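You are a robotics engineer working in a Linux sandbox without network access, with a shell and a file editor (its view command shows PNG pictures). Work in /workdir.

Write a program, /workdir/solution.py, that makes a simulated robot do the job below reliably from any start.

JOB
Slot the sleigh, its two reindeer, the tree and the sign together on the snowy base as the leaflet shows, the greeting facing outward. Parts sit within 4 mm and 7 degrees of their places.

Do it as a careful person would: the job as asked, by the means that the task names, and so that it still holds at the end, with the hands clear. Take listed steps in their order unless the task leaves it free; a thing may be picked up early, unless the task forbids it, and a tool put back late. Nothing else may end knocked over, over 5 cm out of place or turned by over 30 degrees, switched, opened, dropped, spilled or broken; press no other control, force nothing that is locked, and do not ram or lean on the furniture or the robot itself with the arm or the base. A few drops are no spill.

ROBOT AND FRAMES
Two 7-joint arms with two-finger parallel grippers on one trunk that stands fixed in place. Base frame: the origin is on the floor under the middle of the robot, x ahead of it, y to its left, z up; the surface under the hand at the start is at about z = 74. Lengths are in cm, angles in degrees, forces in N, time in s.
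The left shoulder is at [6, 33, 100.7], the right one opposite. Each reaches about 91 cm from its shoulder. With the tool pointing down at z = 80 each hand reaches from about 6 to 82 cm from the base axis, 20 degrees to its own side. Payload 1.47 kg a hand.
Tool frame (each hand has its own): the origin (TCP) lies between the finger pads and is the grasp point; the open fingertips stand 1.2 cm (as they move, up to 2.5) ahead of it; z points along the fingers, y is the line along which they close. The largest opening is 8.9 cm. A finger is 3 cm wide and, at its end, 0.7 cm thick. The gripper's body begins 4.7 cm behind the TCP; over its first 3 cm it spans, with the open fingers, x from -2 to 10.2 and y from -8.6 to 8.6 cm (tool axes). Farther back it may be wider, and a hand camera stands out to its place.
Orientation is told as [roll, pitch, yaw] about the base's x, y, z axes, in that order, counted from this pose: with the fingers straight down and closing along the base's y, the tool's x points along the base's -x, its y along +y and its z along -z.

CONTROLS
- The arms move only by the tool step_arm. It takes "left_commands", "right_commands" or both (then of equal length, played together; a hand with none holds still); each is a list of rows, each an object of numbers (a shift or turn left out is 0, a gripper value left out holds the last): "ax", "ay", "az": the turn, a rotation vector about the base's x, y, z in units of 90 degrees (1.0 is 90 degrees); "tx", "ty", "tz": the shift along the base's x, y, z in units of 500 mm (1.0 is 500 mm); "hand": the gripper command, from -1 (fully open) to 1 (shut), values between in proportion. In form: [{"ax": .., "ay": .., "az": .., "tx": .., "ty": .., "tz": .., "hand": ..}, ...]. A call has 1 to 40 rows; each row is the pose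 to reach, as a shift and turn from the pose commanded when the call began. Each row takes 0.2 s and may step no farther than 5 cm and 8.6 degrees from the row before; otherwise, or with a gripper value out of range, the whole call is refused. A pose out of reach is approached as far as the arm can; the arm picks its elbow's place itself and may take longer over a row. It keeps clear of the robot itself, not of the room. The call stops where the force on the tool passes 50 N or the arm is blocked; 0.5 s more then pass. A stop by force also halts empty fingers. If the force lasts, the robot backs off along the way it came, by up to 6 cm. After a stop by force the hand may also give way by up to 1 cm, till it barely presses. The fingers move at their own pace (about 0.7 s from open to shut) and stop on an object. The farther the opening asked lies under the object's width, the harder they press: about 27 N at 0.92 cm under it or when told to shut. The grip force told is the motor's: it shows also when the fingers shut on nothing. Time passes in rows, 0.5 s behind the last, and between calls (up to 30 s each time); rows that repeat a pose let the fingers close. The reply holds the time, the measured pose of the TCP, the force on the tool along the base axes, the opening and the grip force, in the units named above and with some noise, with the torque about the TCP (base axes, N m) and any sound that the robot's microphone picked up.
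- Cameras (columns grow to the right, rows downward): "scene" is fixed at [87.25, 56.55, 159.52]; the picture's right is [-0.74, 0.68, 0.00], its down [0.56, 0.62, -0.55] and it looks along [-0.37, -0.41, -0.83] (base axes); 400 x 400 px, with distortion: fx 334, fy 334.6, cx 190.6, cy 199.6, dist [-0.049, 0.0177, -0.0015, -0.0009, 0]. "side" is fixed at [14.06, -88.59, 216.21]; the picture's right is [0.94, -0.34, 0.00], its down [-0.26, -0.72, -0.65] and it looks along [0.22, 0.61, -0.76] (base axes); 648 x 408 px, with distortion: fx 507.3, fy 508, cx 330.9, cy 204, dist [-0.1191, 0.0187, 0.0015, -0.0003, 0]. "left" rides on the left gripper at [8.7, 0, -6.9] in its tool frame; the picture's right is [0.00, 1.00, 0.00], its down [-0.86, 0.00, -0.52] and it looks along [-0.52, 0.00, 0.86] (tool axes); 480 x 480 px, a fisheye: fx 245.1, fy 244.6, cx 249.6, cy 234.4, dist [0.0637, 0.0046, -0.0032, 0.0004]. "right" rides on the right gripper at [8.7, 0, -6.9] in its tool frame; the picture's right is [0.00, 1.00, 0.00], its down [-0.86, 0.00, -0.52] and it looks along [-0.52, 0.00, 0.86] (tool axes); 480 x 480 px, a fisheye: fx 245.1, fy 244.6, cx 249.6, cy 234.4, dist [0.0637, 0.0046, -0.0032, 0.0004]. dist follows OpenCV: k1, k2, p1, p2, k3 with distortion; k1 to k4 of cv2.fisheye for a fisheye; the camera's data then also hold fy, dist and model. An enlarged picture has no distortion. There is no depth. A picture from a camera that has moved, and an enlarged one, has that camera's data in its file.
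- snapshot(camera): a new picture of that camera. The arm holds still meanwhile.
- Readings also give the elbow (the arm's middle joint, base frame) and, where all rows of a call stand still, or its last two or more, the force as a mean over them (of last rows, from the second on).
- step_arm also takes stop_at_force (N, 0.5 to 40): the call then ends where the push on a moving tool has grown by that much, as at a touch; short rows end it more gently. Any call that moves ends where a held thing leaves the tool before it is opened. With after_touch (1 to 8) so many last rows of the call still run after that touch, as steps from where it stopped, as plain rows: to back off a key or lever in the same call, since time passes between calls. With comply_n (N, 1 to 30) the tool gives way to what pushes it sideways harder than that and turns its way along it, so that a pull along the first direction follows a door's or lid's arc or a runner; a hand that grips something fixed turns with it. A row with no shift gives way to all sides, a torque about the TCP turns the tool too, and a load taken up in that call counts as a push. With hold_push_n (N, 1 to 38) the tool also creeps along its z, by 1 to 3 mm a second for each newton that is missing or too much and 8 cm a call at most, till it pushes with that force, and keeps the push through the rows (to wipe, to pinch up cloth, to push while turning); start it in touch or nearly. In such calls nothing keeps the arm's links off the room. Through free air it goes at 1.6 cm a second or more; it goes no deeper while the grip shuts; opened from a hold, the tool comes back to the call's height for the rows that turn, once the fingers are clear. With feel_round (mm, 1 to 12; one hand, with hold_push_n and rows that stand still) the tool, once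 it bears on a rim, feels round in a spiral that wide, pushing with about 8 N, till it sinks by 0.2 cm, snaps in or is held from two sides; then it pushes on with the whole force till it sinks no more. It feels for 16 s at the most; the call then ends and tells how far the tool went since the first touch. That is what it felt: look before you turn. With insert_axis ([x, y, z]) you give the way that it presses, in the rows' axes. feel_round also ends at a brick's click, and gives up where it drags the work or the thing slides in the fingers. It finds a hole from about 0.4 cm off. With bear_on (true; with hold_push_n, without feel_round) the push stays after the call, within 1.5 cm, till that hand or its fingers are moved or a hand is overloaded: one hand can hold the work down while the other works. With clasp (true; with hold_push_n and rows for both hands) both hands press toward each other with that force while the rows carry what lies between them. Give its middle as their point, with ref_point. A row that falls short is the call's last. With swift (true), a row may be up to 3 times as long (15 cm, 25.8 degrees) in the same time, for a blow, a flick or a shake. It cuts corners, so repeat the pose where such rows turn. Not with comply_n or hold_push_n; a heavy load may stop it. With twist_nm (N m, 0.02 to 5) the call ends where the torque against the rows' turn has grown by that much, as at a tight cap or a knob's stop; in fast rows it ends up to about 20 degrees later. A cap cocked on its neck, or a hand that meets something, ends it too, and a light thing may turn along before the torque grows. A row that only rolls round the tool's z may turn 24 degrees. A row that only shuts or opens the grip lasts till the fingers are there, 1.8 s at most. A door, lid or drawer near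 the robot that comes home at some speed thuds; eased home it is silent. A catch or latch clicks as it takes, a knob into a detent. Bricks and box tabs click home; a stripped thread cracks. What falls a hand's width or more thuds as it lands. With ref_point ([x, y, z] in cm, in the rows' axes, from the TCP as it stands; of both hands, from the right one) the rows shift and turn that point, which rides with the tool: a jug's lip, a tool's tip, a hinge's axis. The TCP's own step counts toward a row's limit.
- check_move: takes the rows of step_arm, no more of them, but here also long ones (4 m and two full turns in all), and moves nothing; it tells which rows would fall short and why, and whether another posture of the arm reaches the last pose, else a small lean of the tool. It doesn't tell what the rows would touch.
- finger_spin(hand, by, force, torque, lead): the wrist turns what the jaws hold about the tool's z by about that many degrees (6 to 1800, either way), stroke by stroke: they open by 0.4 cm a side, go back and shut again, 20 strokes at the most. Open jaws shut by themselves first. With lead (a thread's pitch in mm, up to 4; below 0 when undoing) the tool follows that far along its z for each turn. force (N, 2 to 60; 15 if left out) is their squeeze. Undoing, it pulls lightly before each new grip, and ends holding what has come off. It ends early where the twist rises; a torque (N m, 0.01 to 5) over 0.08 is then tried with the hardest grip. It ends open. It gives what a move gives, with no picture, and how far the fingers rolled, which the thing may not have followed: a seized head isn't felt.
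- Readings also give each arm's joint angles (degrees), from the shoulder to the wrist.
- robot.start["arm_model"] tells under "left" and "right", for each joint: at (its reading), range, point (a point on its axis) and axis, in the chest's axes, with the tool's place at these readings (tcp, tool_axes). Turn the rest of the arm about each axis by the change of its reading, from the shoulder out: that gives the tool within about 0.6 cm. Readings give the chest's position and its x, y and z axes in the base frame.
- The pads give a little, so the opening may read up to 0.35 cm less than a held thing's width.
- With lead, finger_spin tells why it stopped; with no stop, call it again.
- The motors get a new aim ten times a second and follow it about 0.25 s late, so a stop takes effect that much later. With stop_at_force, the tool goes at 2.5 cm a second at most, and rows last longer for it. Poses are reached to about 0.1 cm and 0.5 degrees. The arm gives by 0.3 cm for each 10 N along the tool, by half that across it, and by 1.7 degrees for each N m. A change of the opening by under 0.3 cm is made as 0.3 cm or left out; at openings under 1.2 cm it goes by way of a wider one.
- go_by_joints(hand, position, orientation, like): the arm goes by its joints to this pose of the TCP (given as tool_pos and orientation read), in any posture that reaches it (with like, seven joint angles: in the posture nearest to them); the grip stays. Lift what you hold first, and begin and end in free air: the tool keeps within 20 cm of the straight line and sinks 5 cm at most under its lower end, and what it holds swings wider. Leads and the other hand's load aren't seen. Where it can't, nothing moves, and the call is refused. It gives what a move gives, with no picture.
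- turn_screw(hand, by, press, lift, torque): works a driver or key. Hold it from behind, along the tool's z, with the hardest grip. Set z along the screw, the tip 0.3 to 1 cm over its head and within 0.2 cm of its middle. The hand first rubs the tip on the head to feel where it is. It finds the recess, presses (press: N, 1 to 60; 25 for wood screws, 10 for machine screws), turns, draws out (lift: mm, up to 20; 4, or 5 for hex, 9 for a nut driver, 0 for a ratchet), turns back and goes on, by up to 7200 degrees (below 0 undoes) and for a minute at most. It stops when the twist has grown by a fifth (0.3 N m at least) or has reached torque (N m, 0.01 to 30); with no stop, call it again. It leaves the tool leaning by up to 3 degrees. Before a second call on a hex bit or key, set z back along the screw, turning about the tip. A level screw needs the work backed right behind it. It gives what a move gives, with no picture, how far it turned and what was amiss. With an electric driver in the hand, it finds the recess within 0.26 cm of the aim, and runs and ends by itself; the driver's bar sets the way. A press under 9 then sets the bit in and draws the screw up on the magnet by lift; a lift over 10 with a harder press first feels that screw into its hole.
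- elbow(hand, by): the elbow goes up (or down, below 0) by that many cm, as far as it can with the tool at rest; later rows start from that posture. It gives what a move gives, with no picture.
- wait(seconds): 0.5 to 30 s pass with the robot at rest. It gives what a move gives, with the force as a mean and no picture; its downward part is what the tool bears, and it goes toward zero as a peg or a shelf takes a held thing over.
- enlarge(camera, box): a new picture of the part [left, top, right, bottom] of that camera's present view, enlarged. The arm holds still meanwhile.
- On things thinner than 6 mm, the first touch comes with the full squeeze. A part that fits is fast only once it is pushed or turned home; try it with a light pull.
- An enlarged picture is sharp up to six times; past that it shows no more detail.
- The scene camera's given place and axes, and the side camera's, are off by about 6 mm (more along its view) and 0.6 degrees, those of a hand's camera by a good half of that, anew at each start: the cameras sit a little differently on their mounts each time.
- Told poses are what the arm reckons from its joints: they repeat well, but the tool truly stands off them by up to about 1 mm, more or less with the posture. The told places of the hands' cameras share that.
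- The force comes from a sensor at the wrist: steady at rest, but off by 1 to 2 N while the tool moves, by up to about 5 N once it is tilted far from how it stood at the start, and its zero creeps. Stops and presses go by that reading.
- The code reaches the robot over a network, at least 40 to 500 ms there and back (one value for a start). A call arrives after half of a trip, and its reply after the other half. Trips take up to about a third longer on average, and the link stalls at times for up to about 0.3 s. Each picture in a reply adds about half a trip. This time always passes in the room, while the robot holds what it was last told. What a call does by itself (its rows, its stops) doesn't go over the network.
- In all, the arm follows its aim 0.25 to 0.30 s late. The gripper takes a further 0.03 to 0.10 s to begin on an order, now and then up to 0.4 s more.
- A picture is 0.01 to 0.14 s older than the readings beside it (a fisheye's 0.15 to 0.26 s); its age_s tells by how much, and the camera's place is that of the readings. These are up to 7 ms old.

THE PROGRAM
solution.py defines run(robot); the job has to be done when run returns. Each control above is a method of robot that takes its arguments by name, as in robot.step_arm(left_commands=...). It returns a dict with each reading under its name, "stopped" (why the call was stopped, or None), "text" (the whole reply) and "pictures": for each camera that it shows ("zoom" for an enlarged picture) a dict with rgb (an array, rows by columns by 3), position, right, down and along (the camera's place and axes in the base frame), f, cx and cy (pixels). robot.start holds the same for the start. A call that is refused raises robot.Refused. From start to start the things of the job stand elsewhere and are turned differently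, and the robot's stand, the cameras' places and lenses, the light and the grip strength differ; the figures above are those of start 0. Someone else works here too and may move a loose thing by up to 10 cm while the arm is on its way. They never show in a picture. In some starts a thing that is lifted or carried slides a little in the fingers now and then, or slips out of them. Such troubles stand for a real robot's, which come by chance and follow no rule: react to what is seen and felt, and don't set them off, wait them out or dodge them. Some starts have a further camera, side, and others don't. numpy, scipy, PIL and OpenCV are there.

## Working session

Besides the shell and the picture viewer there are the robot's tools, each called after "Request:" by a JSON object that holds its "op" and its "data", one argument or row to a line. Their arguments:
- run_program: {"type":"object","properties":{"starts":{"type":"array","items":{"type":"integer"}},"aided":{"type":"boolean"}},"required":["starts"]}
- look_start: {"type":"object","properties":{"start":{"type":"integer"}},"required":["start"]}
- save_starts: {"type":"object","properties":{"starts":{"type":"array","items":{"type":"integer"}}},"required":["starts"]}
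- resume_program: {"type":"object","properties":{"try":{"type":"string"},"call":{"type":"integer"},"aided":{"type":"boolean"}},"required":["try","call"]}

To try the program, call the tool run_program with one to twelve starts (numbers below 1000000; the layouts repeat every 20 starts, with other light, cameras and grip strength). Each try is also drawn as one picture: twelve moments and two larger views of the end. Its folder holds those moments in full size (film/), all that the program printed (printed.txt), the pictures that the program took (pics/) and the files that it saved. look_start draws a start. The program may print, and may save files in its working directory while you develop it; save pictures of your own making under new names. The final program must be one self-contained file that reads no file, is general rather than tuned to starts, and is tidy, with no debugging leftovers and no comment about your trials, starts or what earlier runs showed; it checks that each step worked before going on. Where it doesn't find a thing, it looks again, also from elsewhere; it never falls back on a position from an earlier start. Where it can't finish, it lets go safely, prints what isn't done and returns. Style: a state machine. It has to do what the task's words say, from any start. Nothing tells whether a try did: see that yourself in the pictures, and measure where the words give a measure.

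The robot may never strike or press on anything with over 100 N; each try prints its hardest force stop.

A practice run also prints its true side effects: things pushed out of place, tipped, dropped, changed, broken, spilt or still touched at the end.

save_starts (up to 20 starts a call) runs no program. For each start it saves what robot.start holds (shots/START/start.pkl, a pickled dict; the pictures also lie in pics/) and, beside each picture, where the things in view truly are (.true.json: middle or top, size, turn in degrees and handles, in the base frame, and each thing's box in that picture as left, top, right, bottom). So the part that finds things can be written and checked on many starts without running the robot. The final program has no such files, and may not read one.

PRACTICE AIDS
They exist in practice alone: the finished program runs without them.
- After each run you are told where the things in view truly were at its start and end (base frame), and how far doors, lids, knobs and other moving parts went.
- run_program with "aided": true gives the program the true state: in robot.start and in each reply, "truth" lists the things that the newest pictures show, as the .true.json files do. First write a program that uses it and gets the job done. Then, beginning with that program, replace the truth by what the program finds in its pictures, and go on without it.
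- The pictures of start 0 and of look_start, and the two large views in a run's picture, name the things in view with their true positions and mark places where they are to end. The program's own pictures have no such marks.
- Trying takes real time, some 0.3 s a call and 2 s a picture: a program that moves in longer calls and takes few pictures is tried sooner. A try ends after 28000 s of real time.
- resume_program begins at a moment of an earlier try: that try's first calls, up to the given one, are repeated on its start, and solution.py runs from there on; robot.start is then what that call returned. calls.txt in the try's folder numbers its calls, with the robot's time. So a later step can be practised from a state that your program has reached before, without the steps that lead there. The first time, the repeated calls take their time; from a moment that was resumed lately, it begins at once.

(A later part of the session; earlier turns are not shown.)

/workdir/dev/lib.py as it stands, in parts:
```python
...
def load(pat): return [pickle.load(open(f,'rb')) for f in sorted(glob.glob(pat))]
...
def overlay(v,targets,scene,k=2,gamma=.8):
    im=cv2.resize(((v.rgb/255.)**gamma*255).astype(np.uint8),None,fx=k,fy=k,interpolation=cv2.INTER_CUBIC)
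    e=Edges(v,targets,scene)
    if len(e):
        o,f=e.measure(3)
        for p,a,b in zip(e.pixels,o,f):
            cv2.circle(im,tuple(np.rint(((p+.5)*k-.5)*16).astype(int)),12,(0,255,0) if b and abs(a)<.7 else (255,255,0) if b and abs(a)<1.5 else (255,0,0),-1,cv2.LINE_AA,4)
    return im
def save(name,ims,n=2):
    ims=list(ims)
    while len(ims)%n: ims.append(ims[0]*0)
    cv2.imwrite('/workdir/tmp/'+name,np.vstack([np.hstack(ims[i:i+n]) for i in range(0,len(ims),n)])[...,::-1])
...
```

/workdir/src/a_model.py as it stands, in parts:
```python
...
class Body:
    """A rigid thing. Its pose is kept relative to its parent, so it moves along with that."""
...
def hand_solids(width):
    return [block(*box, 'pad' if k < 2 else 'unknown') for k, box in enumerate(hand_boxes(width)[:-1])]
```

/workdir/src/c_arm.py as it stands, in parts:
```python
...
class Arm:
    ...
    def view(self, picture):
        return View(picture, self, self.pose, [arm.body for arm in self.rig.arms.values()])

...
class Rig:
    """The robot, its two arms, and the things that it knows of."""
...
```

```bash
ls /workdir/runs
```

```text
002_start0
003_start0
004_start0
005_start0
006_start0
007_start0
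008_start0
009_start0
009_start1
```

```bash
cd /workdir; cut -c1-260 runs/009_start0/log.txt | head -90; ls -la --time-style=full-iso runs/009_start*/log.txt runs/009_start*/v001.pkl
```

```text
   0.0 SURVEY None
   4.1    left 17  [ 52.    39.94 106.02] j7 79 w 8.88 F [-0.1 -0.1 -0.1]  
  10.1    right 27  [ 49.56 -25.43 103.48] j7 -11 w 8.88 F [0.1 0.  0.1]  
  14.7    right 20  [ 52.06 -39.98 106.01] j7 81 w 8.88 F [-0.1  0.2 -0.2]  
  14.7    fit [1] base 1 x [-0.04  0.06  1.4 ] sp [0.02 0.02 0.11] share 0.99 599 sup [0.98 1.   1.  ] 0.0s
  14.7    fit [1] base 1 x [0.11 0.05 1.45] sp [0.04 0.02 0.14] share 0.54 603 sup [0.29 0.66 0.54] 0.0s
  14.7    fit [1] base 1 x [-0.42 -0.08  1.45] sp [0.04 0.02 0.12] share 0.38 602 sup [0.15 0.48 0.64] 0.0s
  14.7    fit [1] base 1 x [ 0.22 -0.03  1.44] sp [0.04 0.02 0.13] share 0.53 530 sup [0.49 0.55 0.61] 0.0s
  14.7    fit [1] left rack 11 x [0.13 0.43 0.25] sp [0.02 0.01 0.07] share 0.92 893 sup [0.95 0.92 0.95] 0.1s
  14.7    fit [1] left rack 11 x [-0.01 -0.45  0.55] sp [0.03 0.01 0.11] share 0.45 697 sup [0.4  0.42 0.42] 0.1s
  14.7    fit [2] left rack 11 x [-0.77  0.12  1.24] sp [0.04 0.02 0.16] share 0.38 672 sup [0.51 0.37 0.43] 0.1s
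  14.7    fit [2] left rack 11 x [ 0.79 -0.09  1.01] sp [0.04 0.02 0.15] share 0.31 822 sup [0.24 0.35 0.34] 0.1s
  14.7    fit [1] left rack 11 x [0.36 0.12 0.29] sp [0.02 0.01 0.1 ] share 0.42 958 sup [0.33 0.47 0.35] 0.1s
  14.7    fit [1] left rack 11 x [-0.37 -0.08  0.53] sp [0.04 0.01 0.12] share 0.41 722 sup [0.24 0.46 0.41] 0.1s
  14.7    fit [1] left rack 11 x [ 0.26 -0.06 -0.14] sp [0.05 0.03 0.24] share 0.10 778 sup [0.11 0.07 0.07] 0.1s
  14.7    fit [1] left rack 11 x [-0.24 -0.11  0.6 ] sp [0.05 0.03 0.22] share 0.09 785 sup [0.18 0.06 0.09] 0.1s
  14.7    fit [1] right rack 10 x [0.06 0.46 0.44] sp [0.03 0.01 0.12] share 0.35 747 sup [0.23 0.38 0.3 ] 0.1s
  14.7    fit [1] right rack 10 x [-0.   -0.39  0.49] sp [0.03 0.01 0.13] share 0.40 644 sup [0.24 0.45 0.37] 0.1s
  14.7    fit [2] right rack 10 x [-0.76  0.08  1.28] sp [0.02 0.01 0.1 ] share 0.92 666 sup [0.94 0.92 0.94] 0.1s
  14.7    fit [2] right rack 10 x [ 0.78 -0.09  1.25] sp [0.03 0.02 0.13] share 0.40 757 sup [0.4  0.42 0.48] 0.1s
  14.7    fit [1] right rack 10 x [0.15 0.18 0.72] sp [0.03 0.02 0.14] share 0.26 888 sup [0.14 0.31 0.2 ] 0.1s
  14.7    fit [1] right rack 10 x [-0.25 -0.09  0.62] sp [0.03 0.01 0.12] share 0.39 705 sup [0.21 0.48 0.42] 0.1s
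  14.7    fit [1] right rack 10 x [ 0.25 -0.03 -0.04] sp [0.05 0.03 0.22] share 0.11 659 sup [0.12 0.1  0.1 ] 0.1s
  14.7    fit [1] right rack 10 x [-0.22 -0.02  0.11] sp [0.04 0.03 0.19] share 0.13 946 sup [0.15 0.11 0.12] 0.1s
  14.7 slabs [array([54.71, 11.56, 75.6 , -1.6 ]), array([ 56.91,  43.83,  75.3 , -95.75]), array([  49.77,  -17.29,   75.3 , -103.72])] 20.5
  14.7 CALIBRATE None
  22.7    left 9  [34.02 50.03 99.98] j7 47 w 8.88 F [0.1 0.  0.1]  
  27.5    right 21  [51.73 12.99 87.22] j7 122 w 8.88 F [-0.1  0.1  0.1]  
  27.5    fit [3] base 1 x [-1.    0.09  0.37 -0.71  0.17  0.74] sp [0.01 0.   0.01 0.13 0.08 0.04] share 0.99 375 sup [0.99 1.   0.98 0.97 0.94 1.  ] 0.1s
  31.3    right 15  [47.43  6.94 91.71] j7 66 w 8.88 F [ 0.3  0.1 -0.3]  
  31.3    fit [4] base 1 x [ 0.43 -0.07  0.37 -0.96 -0.06 -0.18] sp [0.01 0.01 0.03 0.22 0.13 0.06] share 1.00 314 sup [1. 1. 1. 1. 1. 1.] 0.0s
  35.3    right 16  [50.61 10.76 87.21] j7 13 w 8.88 F [0.1 0.1 0. ]  
  35.3    fit [5] base 1 x [ 0.23  0.63  0.37  0.11 -0.11  0.15] sp [0.01 0.   0.01 0.15 0.1  0.04] share 0.99 290 sup [1.   0.99 1.   1.   1.   1.  ] 0.0s
  39.2    right 16  [47.1   8.45 91.73] j7 -40 w 8.88 F [ 0.2  0.2 -0.4]  
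  39.2    fit [6] base 1 x [-0.41  0.3   0.47  0.06 -0.12 -0.03] sp [0.01 0.   0.01 0.2  0.08 0.03] share 0.99 365 sup [1.   0.99 1.   0.99 1.   0.97] 0.1s
  43.1    right 15  [52.78 12.18 87.21] j7 -97 w 8.88 F [0.  0.1 0.1]  
  43.1    fit [7] base 1 x [-0.4   0.05  0.32  0.24  0.04  0.04] sp [0.01 0.01 0.01 0.15 0.08 0.04] share 1.00 342 sup [1.   0.99 1.   1.   1.   0.99] 0.1s
  43.1    fit [3, 4, 5, 6, 7] base 1 x [ 0.02 -0.02 -0.   -0.04 -0.05 -0.03  0.   -0.   -0.01  0.  ] sp [0.01 0.01 0.01 0.03 0.03 0.06 0.   0.   0.   0.07] share 1.00 1690 sup [0.99 0.99 0.98 0.99 0.99 0.99 1.   0.99 0.99 0.98] 0.1s
  43.1 mounts [array([0., 0., 0., 0., 0., 0.]), array([-0.22,  0.07,  0.49, -0.27, -0.25, -0.07])]
  43.1 slabs [array([53.88, 12.18, 75.6 , -0.95]), array([ 56.91,  43.83,  75.3 , -95.75]), array([  49.77,  -17.29,   75.3 , -103.72])] 20.5
  43.1 CALIBRATE None
  50.0    right 30  [ 40.94 -27.2   96.43] j7 -7 w 8.88 F [ 0.1 -0.1  0.2]  
  54.0    right 17  [ 34.   -49.99  99.96] j7 45 w 8.88 F [0.1 0.2 0. ]  
  58.2    left 18  [51.4  10.85 87.25] j7 95 w 8.88 F [-0.1  0.1  0.1]  
  58.2    fit [8] base 1 x [ 0.55 -0.49  0.23  0.14 -0.77 -0.04] sp [0.01 0.01 0.02 0.16 0.07 0.04] share 1.00 396 sup [1. 1. 1. 1. 1. 1.] 0.1s
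  62.0    left 15  [46.64 14.86 91.77] j7 90 w 8.88 F [-0.1 -0.3  0.1]  
  62.0    fit [9] base 1 x [-0.64 -0.31  0.37 -0.43 -0.2  -0.21] sp [0.01 0.01 0.02 0.17 0.12 0.05] share 1.00 285 sup [1. 1. 1. 1. 1. 1.] 0.0s
  65.9    left 16  [49.99 12.05 87.17] j7 28 w 8.88 F [-0.1  0.   0. ]  
  65.9    fit [10] base 1 x [-0.11  0.45  0.23 -0.91  0.22  0.23] sp [0.04 0.01 0.02 0.21 0.14 0.04] share 0.87 289 sup [0.15 0.93 0.85 0.95 0.84 0.88] 0.0s
  68.2    left 7  [50.05 12.03 97.05] j7 22 w 8.88 F [0.4 0.  0. ]  
  68.2    fit [11] base 1 x [ 0.06  0.02 -0.25] sp [0.01 0.01 0.05] share 0.99 607 sup [0.99 1.   1.  ] 0.0s
  68.2    fit [11] base 1 x [ 0.09 -0.02 -0.24] sp [0.04 0.01 0.07] share 0.33 631 sup [0.06 0.56 0.5 ] 0.0s
  68.2    fit [11] base 1 x [ 0.13  0.1  -0.24] sp [0.01 0.01 0.06] share 0.45 628 sup [0.38 0.54 0.63] 0.0s
  68.2    fit [11] base 1 x [ 0.02 -0.07 -0.26] sp [0.01 0.01 0.06] share 0.51 548 sup [0.55 0.51 0.6 ] 0.0s
  68.2 mounts [array([0., 0., 0., 0., 0., 0.]), array([-0.22,  0.07,  0.49, -0.27, -0.25, -0.07])]
  68.2 slabs [array([53.31, 11.77, 75.6 , -1.45]), array([ 56.91,  43.83,  75.3 , -95.75]), array([  49.77,  -17.29,   75.3 , -103.72])] 20.5
  68.2 CALIBRATE None
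  74.3    left 24  [50.83 10.41 87.22] j7 131 w 8.88 F [-0.1  0.2  0.1]  
  74.3    fit [12] base 1 x [ 1.14 -0.1   0.28  0.07 -0.83  0.5 ] sp [0.01 0.   0.02 0.15 0.07 0.04] share 1.00 399 sup [1. 1. 1. 1. 1. 1.] 0.0s
  78.1    left 15  [46.67 14.91 91.65] j7 37 w 8.88 F [-0.6  0.   0.2]  
  78.1    fit [13] base 1 x [-0.7  -0.24  0.34 -0.39 -0.17 -0.25] sp [0.01 0.01 0.02 0.16 0.12 0.05] share 1.00 288 sup [1. 1. 1. 1. 1. 1.] 0.0s
  82.1    left 16  [50.01 12.01 87.24] j7 12 w 8.88 F [-0.2  0.1  0.2]  
  82.1    fit [14] base 1 x [ 2.01  0.38  0.14 -0.12  0.2   0.24] sp [0.05 0.02 0.04 0.49 0.17 0.05] share 0.44 313 sup [0.08 0.48 0.55 0.86 0.28 0.49] 0.0s
  84.2    left 7  [50.02 12.05 97.08] j7 3 w 8.88 F [-0.1  0.1  0. ]  
  84.2    fit [15] base 1 x [0.04 0.05 0.19] sp [0.01 0.01 0.05] share 0.99 608 sup [0.99 1.   1.  ] 0.0s
  84.2    fit [15] base 1 x [ 0.07 -0.05  0.2 ] sp [0.04 0.01 0.07] share 0.33 630 sup [0.06 0.56 0.5 ] 0.0s
  84.2    fit [15] base 1 x [ 0.   -0.01  0.19] sp [0.01 0.01 0.06] share 0.51 552 sup [0.54 0.51 0.59] 0.0s
  84.2    fit [15] base 1 x [0.11 0.1  0.21] sp [0.01 0.01 0.06] share 0.45 629 sup [0.38 0.55 0.64] 0.0s
  84.2 mounts [array([0., 0., 0., 0., 0., 0.]), array([-0.22,  0.07,  0.49, -0.27, -0.25, -0.07])]
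  84.2 slabs [array([53.29, 11.8 , 75.6 , -1.01]), array([ 56.91,  43.83,  75.3 , -95.75]), array([  49.77,  -17.29,   75.3 , -103.72])] 20.5
  84.2 CALIBRATE None
  90.5    left 24  [50.78 10.48 87.2 ] j7 126 w 8.88 F [-0.1  0.2  0. ]  
  90.5    fit [16] base 1 x [ 1.18 -0.14  0.29  0.08 -0.8   0.05] sp [0.01 0.01 0.02 0.15 0.07 0.04] share 1.00 397 sup [1. 1. 1. 1. 1. 1.] 0.1s
  94.3    left 15  [46.66 14.87 91.71] j7 44 w 8.88 F [ 0.  -0.3  0.3]  
  94.3    fit [17] base 1 x [-0.68 -0.24  0.39 -0.35 -0.23 -0.23] sp [0.01 0.01 0.03 0.17 0.12 0.05] share 1.00 281 sup [1. 1. 1. 1. 1. 1.] 0.0s
  98.2    left 16  [50.11 12.02 87.22] j7 7 w 8.88 F [-0.1  0.1  0. ]  
  98.2    fit [18] base 1 x [ 1.92  0.42  0.16 -0.21  0.26  0.22] sp [0.05 0.02 0.03 0.47 0.17 0.05] share 0.44 311 sup [0.05 0.49 0.54 0.86 0.28 0.49] 0.0s
 100.4    left 7  [50.13 12.02 97.04] j7 2 w 8.88 F [-0.2  0.1  0. ]  
 100.4    fit [19] base 1 x [0.06 0.06 0.17] sp [0.01 0.01 0.05] share 0.99 609 sup [0.99 1.   1.  ] 0.0s
 100.4    fit [19] base 1 x [ 0.02 -0.01  0.17] sp [0.01 0.01 0.06] share 0.52 553 sup [0.54 0.53 0.61] 0.0s
 100.4    fit [19] base 1 x [ 0.1  -0.05  0.18] sp [0.04 0.01 0.07] share 0.33 630 sup [0.07 0.56 0.5 ] 0.0s
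 100.4    fit [19] base 1 x [0.12 0.11 0.19] sp [0.01 0.01 0.06] share 0.45 629 sup [0.38 0.55 0.64] 0.0s
 100.4 mounts [array([0., 0., 0., 0., 0., 0.]), array([-0.22,  0.07,  0.49, -0.27, -0.25, -0.07])]
 100.4 slabs [array([53.31, 11.8 , 75.6 , -1.02]), array([ 56.91,  43.83,  75.3 , -95.75]), array([  49.77,  -17.29,   75.3 , -103.72])] 20.5
 100.4 CALIBRATE None
 106.6    left 24  [50.79 10.49 87.19] j7 122 w 8.88 F [-0.1  0.2 -0.1]  
 106.6    fit [20] base 1 x [ 1.14 -0.14  0.27  0.09 -0.8   0.05] sp [0.01 0.01 0.02 0.15 0.07 0.04] share 1.00 396 sup [1. 1. 1. 1. 1. 1.] 0.1s
 110.4    left 15  [46.65 14.86 91.68] j7 48 w 8.88 F [ 0.  -0.2  0.1]  
 110.4    fit [21] base 1 x [-0.64 -0.23  0.38 -0.4  -0.24 -0.17] sp [0.01 0.01 0.02 0.16 0.12 0.05] share 1.00 281 sup [1. 1. 1. 1. 1. 1.] 0.0s
 114.3    left 16  [50.03 12.05 87.27] j7 4 w 8.88 F [0.  0.2 0.1]  
-rw-r--r-- 1 agent agent  14504 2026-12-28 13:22:29.175765603 +0000 runs/009_start0/log.txt
-rw-r--r-- 1 agent agent 364965 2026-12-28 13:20:19.127018560 +0000 runs/009_start0/v001.pkl
-rw-r--r-- 1 agent agent  11774 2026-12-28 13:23:23.807768215 +0000 runs/009_start1/log.txt
-rw-r--r-- 1 agent agent 338674 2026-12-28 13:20:21.122070253 +0000 runs/009_start1/v001.pkl
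```

```bash
cd /workdir; cut -c1-260 runs/009_start1/log.txt | head -150
```

```text
   0.0 SURVEY None
   6.4    left 27  [ 49.06  28.23 103.59] j7 -14 w 8.88 F [ 0.2 -0.2 -0.1]  
  11.5    left 20  [ 52.01  39.99 105.94] j7 81 w 8.88 F [ 0.2 -0.1 -0.1]  
  16.0    right 17  [ 52.05 -39.99 105.98] j7 78 w 8.88 F [ 0.1 -0.1  0. ]  
  16.0    fit [2] base 1 x [ 0.15 -0.19  0.63] sp [0.02 0.02 0.1 ] share 0.86 621 sup [0.73 0.98 0.96] 0.0s
  16.0    fit [2] base 1 x [-0.44  0.04  0.58] sp [0.04 0.02 0.11] share 0.42 624 sup [0.22 0.54 0.66] 0.0s
  16.0    fit [2] base 1 x [0.33 0.22 0.58] sp [0.03 0.02 0.14] share 0.52 615 sup [0.23 0.72 0.53] 0.0s
  16.0    fit [2] base 1 x [0.14 0.15 0.59] sp [0.08 0.02 0.13] share 0.40 594 sup [0.05 0.66 0.56] 0.0s
  16.0    fit [1] left rack 11 x [ 0.4  -0.17 -1.13] sp [0.03 0.01 0.1 ] share 0.94 634 sup [0.98 0.93 0.96] 0.1s
  16.0    fit [1] left rack 11 x [-0.44  0.15 -1.16] sp [0.03 0.01 0.12] share 0.43 868 sup [0.32 0.45 0.44] 0.1s
  16.0    fit [2] left rack 11 x [-0.11  0.21  0.51] sp [0.03 0.02 0.15] share 0.23 1023 sup [0.15 0.24 0.16] 0.1s
  16.0    fit [2] left rack 11 x [-0.   -0.24  0.53] sp [0.03 0.02 0.15] share 0.26 839 sup [0.26 0.19 0.24] 0.1s
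  16.0    fit [1] left rack 11 x [ 0.17 -0.05 -0.65] sp [0.04 0.05 0.3 ] share 0.10 952 sup [0.13 0.07 0.1 ] 0.1s
  16.0    fit [1] left rack 11 x [0.68 0.14 1.05] sp [0.04 0.04 0.31] share 0.10 994 sup [0.15 0.07 0.1 ] 0.1s
  16.0    fit [1] left rack 11 x [-0.1   0.3  -0.38] sp [0.03 0.04 0.24] share 0.10 990 sup [0.13 0.1  0.11] 0.1s
  16.0    fit [1] left rack 11 x [ 0.35 -1.03  4.65] sp [0.03 0.03 0.23] share 0.14 1001 sup [0.14 0.14 0.14] 0.1s
  16.0    fit [1] right rack 10 x [ 0.44 -0.15 -1.19] sp [0.03 0.02 0.13] share 0.51 666 sup [0.52 0.52 0.56] 0.1s
  16.0    fit [1] right rack 10 x [-0.46  0.14 -1.12] sp [0.03 0.02 0.13] share 0.45 777 sup [0.42 0.45 0.45] 0.1s
  16.0    fit [2] right rack 10 x [-0.11  0.21  0.64] sp [0.01 0.01 0.07] share 0.95 912 sup [0.95 0.95 0.94] 0.1s
  16.0    fit [2] right rack 10 x [ 0.09 -0.19  0.71] sp [0.02 0.01 0.13] share 0.38 789 sup [0.43 0.33 0.35] 0.1s
  16.0    fit [1] right rack 10 x [-0.78  0.72 -2.5 ] sp [0.04 0.05 0.38] share 0.12 925 sup [0.14 0.12 0.06] 0.1s
  16.0    fit [1] right rack 10 x [ 1.18 -0.15  3.56] sp [0.03 0.04 0.25] share 0.15 932 sup [0.21 0.12 0.14] 0.1s
  16.0    fit [1] right rack 10 x [-0.04  0.78 -0.4 ] sp [0.03 0.05 0.31] share 0.14 928 sup [0.16 0.12 0.08] 0.1s
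  16.0    fit [1] right rack 10 x [ 0.09 -0.3   0.14] sp [0.03 0.04 0.22] share 0.15 958 sup [0.19 0.1  0.16] 0.1s
  16.0 slabs [array([ 52.21, -11.37,  75.6 ,  21.63]), array([ 50.21,  21.81,  75.3 , -73.13]), array([ 65.21, -40.64,  75.3 , -89.36])] 19.5
  16.0 CALIBRATE None
  25.8    left 9  [ 33.97  50.04 100.04] j7 65 w 8.88 F [ 0.4  0.  -0.3]  
  29.9    right 15  [ 49.83 -10.89  87.25] j7 133 w 8.88 F [-0.3  0.1  0.1]  
  29.9    fit [3] base 1 x [-0.31 -0.07  0.2  -0.29 -0.29 -0.23] sp [0.01 0.   0.02 0.13 0.06 0.03] share 1.00 468 sup [0.98 1.   1.   1.   1.   1.  ] 0.1s
  34.9    right 15  [ 44.4  -15.71  91.7 ] j7 94 w 8.88 F [0.  0.1 0. ]  
  34.9    fit [4] base 1 x [-0.31  0.12  0.25 -0.4   0.13  0.14] sp [0.01 0.01 0.02 0.16 0.12 0.05] share 1.00 315 sup [1. 1. 1. 1. 1. 1.] 0.1s
  40.0    right 16  [ 48.08 -13.04  87.26] j7 30 w 8.88 F [0.  0.  0.2]  
  40.0    fit [5] base 1 x [-0.13 -0.11  0.18 -0.33  0.12 -0.08] sp [0.01 0.01 0.01 0.19 0.12 0.04] share 1.00 305 sup [1.   0.99 0.99 0.99 0.98 0.98] 0.0s
  45.0    right 16  [ 43.33 -14.6   91.74] j7 -11 w 8.88 F [ 0.2  0.1 -0.1]  
  45.0    fit [6] base 1 x [-0.15 -0.29  0.1   0.16  0.18 -0.03] sp [0.01 0.01 0.02 0.12 0.1  0.03] share 1.00 406 sup [1. 1. 1. 1. 1. 1.] 0.1s
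  49.9    right 15  [ 50.27 -13.85  87.19] j7 -76 w 8.88 F [-0.1  0.   0.3]  
  49.9    fit [7] base 1 x [ 0.31 -0.08  0.23 -0.04  0.02  0.06] sp [0.01 0.   0.02 0.17 0.07 0.04] share 1.00 315 sup [1. 1. 1. 1. 1. 1.] 0.1s
  49.9    fit [3, 4, 5, 6, 7] base 1 x [-0.04 -0.   -0.01 -0.02  0.04  0.06  0.01  0.   -0.   -0.06] sp [0.01 0.01 0.01 0.02 0.03 0.06 0.   0.   0.   0.06] share 1.00 1830 sup [0.99 1.   1.   1.   0.99 0.99 1.   0.99 0.99 1.  ] 0.1s
  49.9 mounts [array([0., 0., 0., 0., 0., 0.]), array([ 0.06, -0.18,  0.1 ,  0.29,  0.21,  0.14])]
  49.9 slabs [array([ 51.79, -11.77,  75.59,  21.41]), array([ 50.21,  21.81,  75.3 , -73.13]), array([ 65.21, -40.64,  75.3 , -89.36])] 19.5
  49.9 CALIBRATE None
  57.9    right 29  [ 39.32 -38.26  96.8 ] j7 39 w 8.88 F [ 0.1  0.1 -0.2]  
  61.7    right 14  [ 34.   -49.98 100.01] j7 88 w 8.88 F [-0.1  0.1  0.3]  
  67.8    left 25  [ 48.91 -14.02  87.21] j7 126 w 8.88 F [ 0.3 -0.2  0. ]  
  67.8    fit [8] base 1 x [ 0.17  0.5   0.37  0.27 -0.45  0.09] sp [0.01 0.   0.01 0.14 0.09 0.04] share 0.99 335 sup [0.99 1.   0.98 1.   0.91 1.  ] 0.1s
  72.6    left 15  [45.67 -7.25 91.67] j7 68 w 8.88 F [ 0.3  0.1 -0.1]  
  72.6    fit [9] base 1 x [ 0.31 -0.3   0.33 -0.19 -0.42  0.13] sp [0.01 0.01 0.03 0.2  0.12 0.05] share 1.00 321 sup [1. 1. 1. 1. 1. 1.] 0.0s
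  77.8    left 16  [ 48.93 -11.29  87.21] j7 16 w 8.88 F [ 0.1 -0.1  0.1]  
  77.8    fit [10] base 1 x [-0.15 -0.6   0.33 -1.24  0.1  -0.12] sp [0.01 0.   0.02 0.17 0.12 0.05] share 1.00 295 sup [0.98 1.   0.99 0.98 0.92 1.  ] 0.0s
  83.0    left 16  [45.23 -9.02 91.75] j7 -33 w 8.88 F [ 0.4  0.2 -0.3]  
  83.0    fit [11] base 1 x [-0.6   0.01  0.4  -0.23  0.19 -0.18] sp [0.01 0.   0.01 0.13 0.06 0.03] share 1.00 454 sup [1. 1. 1. 1. 1. 1.] 0.1s
  88.0    left 15  [ 50.7  -12.71  87.17] j7 -94 w 8.88 F [0.2 0.2 0.1]  
  88.0    fit [12] base 1 x [-0.28  0.29  0.27 -0.17  0.35  0.18] sp [0.01 0.01 0.01 0.18 0.08 0.04] share 1.00 331 sup [1. 1. 1. 1. 1. 1.] 0.1s
  88.0    fit [8, 9, 10, 11, 12] base 1 x [-0.02 -0.    0.   -0.02  0.02 -0.05  0.    0.01  0.    0.07] sp [0.01 0.01 0.01 0.03 0.03 0.06 0.   0.   0.   0.07] share 0.99 1738 sup [0.99 0.98 0.99 0.98 0.99 0.97 1.   0.99 0.97 0.97] 0.1s
  88.0 mounts [array([ 0.16,  0.16,  0.49, -0.37, -0.02, -0.07]), array([ 0.06, -0.18,  0.1 ,  0.29,  0.21,  0.14])]
  88.0 slabs [array([ 51.76, -11.76,  75.61,  21.53]), array([ 50.21,  21.81,  75.3 , -73.13]), array([ 65.21, -40.64,  75.3 , -89.36])] 19.5
  88.0 CHOOSE None
  88.0 APPROACH ('wall', 0)
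  91.0    left 3  [ 50.64 -12.73  90.32] j7 -94 w 8.88 F [ 0.2 -0.2 -0.2]  
  95.7    left 17  [52.08 22.91 90.12] j7 -51 w 1.29 F [ 0.1  0.1 -0.1]  
  95.7    fit [13] left rack 11 x [0.67 0.08 0.01 0.13] sp [0.   0.   0.01 0.02] share 0.98 1037 sup [0.99 0.98 0.99 0.98] 0.1s
  95.7    fit [13] wall 1 x [-0.01  0.  ] sp [0. 0.] share 0.97 903 sup [0.99 0.98] 0.1s
  95.7 GRIP ('wall', 0)
  98.7    left 5  [56.62 23.63 89.15] j7 -47 w 1.29 F [ 0.1  0.1 -0.1]  
 103.8    left 20 {'stop_at_force': 5} [56.67 23.58 80.91] j7 -40 w 1.29 F [-0.2  0.1  0. ]  
 105.3    left 1  [56.67 23.57 80.92] j7 -40 w 0.28 F [-0.3  0.   0.1]  
 107.5    left 5  [56.71 23.58 82.46] j7 -41 w 0.28 F [ 0.3  0.  -0.1]  
 107.5 CARRY ('wall', 0)
 113.3    left 24  [ 48.32 -10.43  93.21] j7 80 w 0.28 F [-0.2  0.2 -0.2]  
 113.3    fit [14] base 1 x [-0.05 -0.03  0.05  0.04] sp [0.01 0.   0.01 0.04] share 0.98 212 sup [1.   0.98 0.99 0.99] 0.0s
 113.3 AIM ('wall', 0)
 117.0    left 9  [ 48.29 -10.48  82.27] j7 84 w 0.28 F [0.  0.1 0. ] err [-0.5 -0.3 18.9] [-0.2  0.2  0.1] 
 117.0    fit [15] base 1 x [ 0.04  0.02 -0.01  0.03] sp [0.02 0.01 0.01 0.06] share 0.75 95 sup [1.   0.76 0.8  0.88] 0.0s
 117.0    fit [15] base 1 x [ 0.04  0.02 -0.01  0.03] sp [0.02 0.01 0.01 0.06] share 0.75 95 sup [1.   0.76 0.8  0.88] 0.0s
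 117.0 CARRY ('wall', 0)
 120.6    left 9  [ 48.35 -10.46  93.19] j7 81 w 0.28 F [-0.1  0.3 -0.1]  
 120.6    fit [16] base 1 x [ 0.03  0.   -0.02  0.02] sp [0.02 0.   0.02 0.05] share 0.98 186 sup [1.   0.98 0.99 1.  ] 0.0s
 120.6 AIM ('wall', 0)
 124.4    left 9  [ 48.32 -10.42  82.25] j7 83 w 0.28 F [ 0.1  0.  -0.1] err [-0.   0.4 18.9] [ 0.1  0.  -0.3] 
 124.4    fit [17] base 1 x [-0.    0.02  0.03  0.  ] sp [0.02 0.01 0.01 0.05] share 0.74 95 sup [1.   0.75 0.79 0.88] 0.0s
 124.4    fit [17] base 1 x [-0.    0.02  0.03  0.  ] sp [0.02 0.01 0.01 0.05] share 0.74 95 sup [1.   0.75 0.79 0.88] 0.0s
 124.4 CARRY ('wall', 0)
 128.1    left 9  [ 48.36 -10.44  93.22] j7 81 w 0.28 F [-0.1  0.2 -0.3]  
 128.1    fit [18] base 1 x [-0.01 -0.01  0.02  0.03] sp [0.02 0.   0.01 0.05] share 0.99 209 sup [1.   0.98 0.99 1.  ] 0.0s
 128.1 AIM ('wall', 0)
 131.7    left 9  [ 48.3  -10.48  82.28] j7 84 w 0.28 F [0.  0.2 0. ] err [-0.3 -0.4 19. ] [-0.3  0.   0.1] 
 131.7    fit [19] base 1 x [ 0.02  0.05 -0.03 -0.01] sp [0.02 0.01 0.01 0.05] share 0.74 95 sup [1.   0.74 0.79 0.88] 0.0s
 131.7    fit [19] base 1 x [ 0.02  0.05 -0.03 -0.01] sp [0.02 0.01 0.01 0.05] share 0.74 95 sup [1.   0.74 0.79 0.88] 0.0s
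 131.7 CARRY ('wall', 0)
 135.4    left 9  [ 48.36 -10.49  93.2 ] j7 80 w 0.28 F [ 0.   0.  -0.3]  
 135.4    fit [20] base 1 x [ 0.01  0.01 -0.01 -0.05] sp [0.01 0.   0.02 0.05] share 0.97 202 sup [1.   0.96 0.98 0.98] 0.0s
 135.4 AIM ('wall', 0)
 139.0    left 9  [ 48.32 -10.46  82.26] j7 84 w 0.28 F [-0.2  0.2  0. ] err [ 0.1  0.  19. ] [ 0.1 -0.3  0.1] 
 139.0    fit [21] base 1 x [-0.01  0.05 -0.01  0.04] sp [0.02 0.   0.01 0.05] share 0.76 95 sup [1.   0.77 0.81 0.9 ] 0.0s
 139.0    fit [21] base 1 x [-0.01  0.05 -0.01  0.04] sp [0.02 0.   0.01 0.05] share 0.76 95 sup [1.   0.77 0.81 0.9 ] 0.0s
 139.0 CARRY ('wall', 0)
 142.7    left 9  [ 48.31 -10.4   93.33] j7 80 w 0.28 F [-0.3  0.   0. ]  
 142.7    fit [22] base 1 x [-0.02  0.01  0.02  0.02] sp [0.02 0.   0.02 0.05] share 0.98 186 sup [1.   0.98 0.99 1.  ] 0.0s
 142.7 AIM ('wall', 0)
 146.3    left 9  [ 48.3  -10.44  82.21] j7 84 w 0.28 F [-0.2  0.3  0. ] err [ 0.2  0.1 18.3] [ 0.  -0.3  0.1] 
 146.3    fit [23] base 1 x [-0.    0.06 -0.    0.01] sp [0.02 0.01 0.01 0.06] share 0.75 95 sup [1.   0.76 0.8  0.89] 0.0s
 146.3    fit [23] base 1 x [-0.    0.06 -0.    0.01] sp [0.02 0.01 0.01 0.06] share 0.75 95 sup [1.   0.76 0.8  0.89] 0.0s
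 146.3 CARRY ('wall', 0)
 150.0    left 9  [ 48.31 -10.47  93.19] j7 80 w 0.28 F [-0.1  0.1 -0.5]  
 150.0    fit [24] base 1 x [ 0.02 -0.   -0.03  0.01] sp [0.02 0.   0.02 0.04] share 0.98 209 sup [1.   0.97 0.99 0.99] 0.0s
 150.0 AIM ('wall', 0)
 153.8    left 9  [ 48.33 -10.43  82.25] j7 83 w 0.28 F [-0.2  0.4  0. ] err [-0.3  0.  18.9] [-0.1  0.3 -0.4] 
 153.8    fit [25] base 1 x [-0.01  0.05 -0.01  0.  ] sp [0.02 0.   0.01 0.05] share 0.77 95 sup [1.   0.78 0.81 0.92] 0.0s
 153.8    fit [25] base 1 x [-0.01  0.05 -0.01  0.  ] sp [0.02 0.   0.01 0.05] share 0.77 95 sup [1.   0.78 0.81 0.92] 0.0s
 153.8 CARRY ('wall', 0)
 157.6    left 9  [ 48.38 -10.42  93.3 ] j7 81 w 0.28 F [-0.3  0.3 -0.3]  
 157.6    fit [26] base 1 x [-0.    0.    0.02 -0.01] sp [0.01 0.   0.02 0.04] share 0.98 208 sup [1.   0.97 0.99 1.  ] 0.0s
 157.6 AIM ('wall', 0)
 161.2    left 9  [ 48.28 -10.48  82.26] j7 84 w 0.28 F [-0.1  0.2 -0.3] err [-0.5 -0.1 18.8] [ 0.1 -0.1  0.1] 
 161.2    fit [27] base 1 x [-0.01  0.01 -0.02  0.  ] sp [0.02 0.01 0.01 0.06] share 0.75 95 sup [1.   0.76 0.8  0.89] 0.0s
 161.2    fit [27] base 1 x [-0.01  0.01 -0.02  0.  ] sp [0.02 0.01 0.01 0.06] share 0.75 95 sup [1.   0.76 0.8  0.89] 0.0s
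 161.2 CARRY ('wall', 0)
 164.9    left 9  [ 48.39 -10.39  93.17] j7 80 w 0.28 F [-0.2  0.1 -0.2]  
 164.9    fit [28] base 1 x [-0.    0.01 -0.03  0.01] sp [0.02 0.   0.02 0.05] share 0.97 185 sup [1.   0.97 0.98 1.  ] 0.0s
 164.9 AIM ('wall', 0)
 168.6    left 9  [ 48.29 -10.44  82.23] j7 84 w 0.28 F [ 0.  -0.2 -0.2] err [-0.2 -0.3 18.8] [-0.3 -0.1 -0.4] 
 168.6    fit [29] base 1 x [ 0.04  0.02 -0.01  0.01] sp [0.02 0.01 0.01 0.06] share 0.74 95 sup [1.   0.75 0.79 0.88] 0.0s
 168.6    fit [29] base 1 x [ 0.04  0.02 -0.01  0.  ] sp [0.02 0.01 0.01 0.06] share 0.74 95 sup [1.   0.75 0.79 0.88] 0.0s
 168.6 GIVE_UP ('wall', 0)
```

```bash
cd /workdir; cat >> dev/lib.py <<'E'

class Rb:
    class Refused(Exception): pass
    start=pickle.load(open('/workdir/shots/0/start.pkl','rb'))
def rundir(run): return glob.glob(f'/workdir/runs/{run}')[0] if '_' in str(run) else glob.glob(f'/workdir/runs/{int(run):03d}_*')[0]
def rec(run,n,g=None):
    r=pickle.load(open(f'{rundir(run)}/v{n:03d}.pkl','rb')); fresh=g is None; g=g or Rig(Rb())
    for s,(T,w,M) in r['arms'].items():
        a=g.arms[s]; a.width=w; a.body=Body('hand',hand_solids(round(float(np.clip(w,0,8.88)),1)),2); a.body.local=T
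        if fresh: a.mount_error=M
    if fresh:
        names={'base':g.base,'left rack':g.racks['left'],'right rack':g.racks['right'],None:None,**g.arms}
        for b,(par,L) in zip((g.base,*g.racks.values(),*g.parts),r['bodies']):
            b.parent,b.local=names[par],L
            if par in g.arms: g.arms[par].held=b
    p=dict(r['pic']); p['rgb']=cv2.imdecode(p['png'],1); v=g.arms[r['side']].view(p); v.rgb=p['rgb']; v.rec=r
    return g,v
E
cat > dev/show.py <<'E'
from lib import *
run=sys.argv[1]; raw='raw' in sys.argv; ims=[]; ns=[a for a in sys.argv[2:] if a!='raw']
for n in ns:
    g,v=rec(run,int(n)); k=2 if len(ns)<=4 else 1
    im=cv2.resize(v.rgb,None,fx=k,fy=k,interpolation=cv2.INTER_CUBIC) if raw else overlay(v,g.scene,g.scene,k)
    cv2.putText(im,'%s %s %s'%(n,v.rec['state'],v.rec['part']),(5,18),0,.6,(255,0,255),2); ims.append(im)
save('s.png',ims,min(len(ims),2 if len(ns)<=4 else 4))
E
export PYTHONDONTWRITEBYTECODE=1; python dev/show.py 009_start1 13 14 15 8
```

```text
(no output)
```

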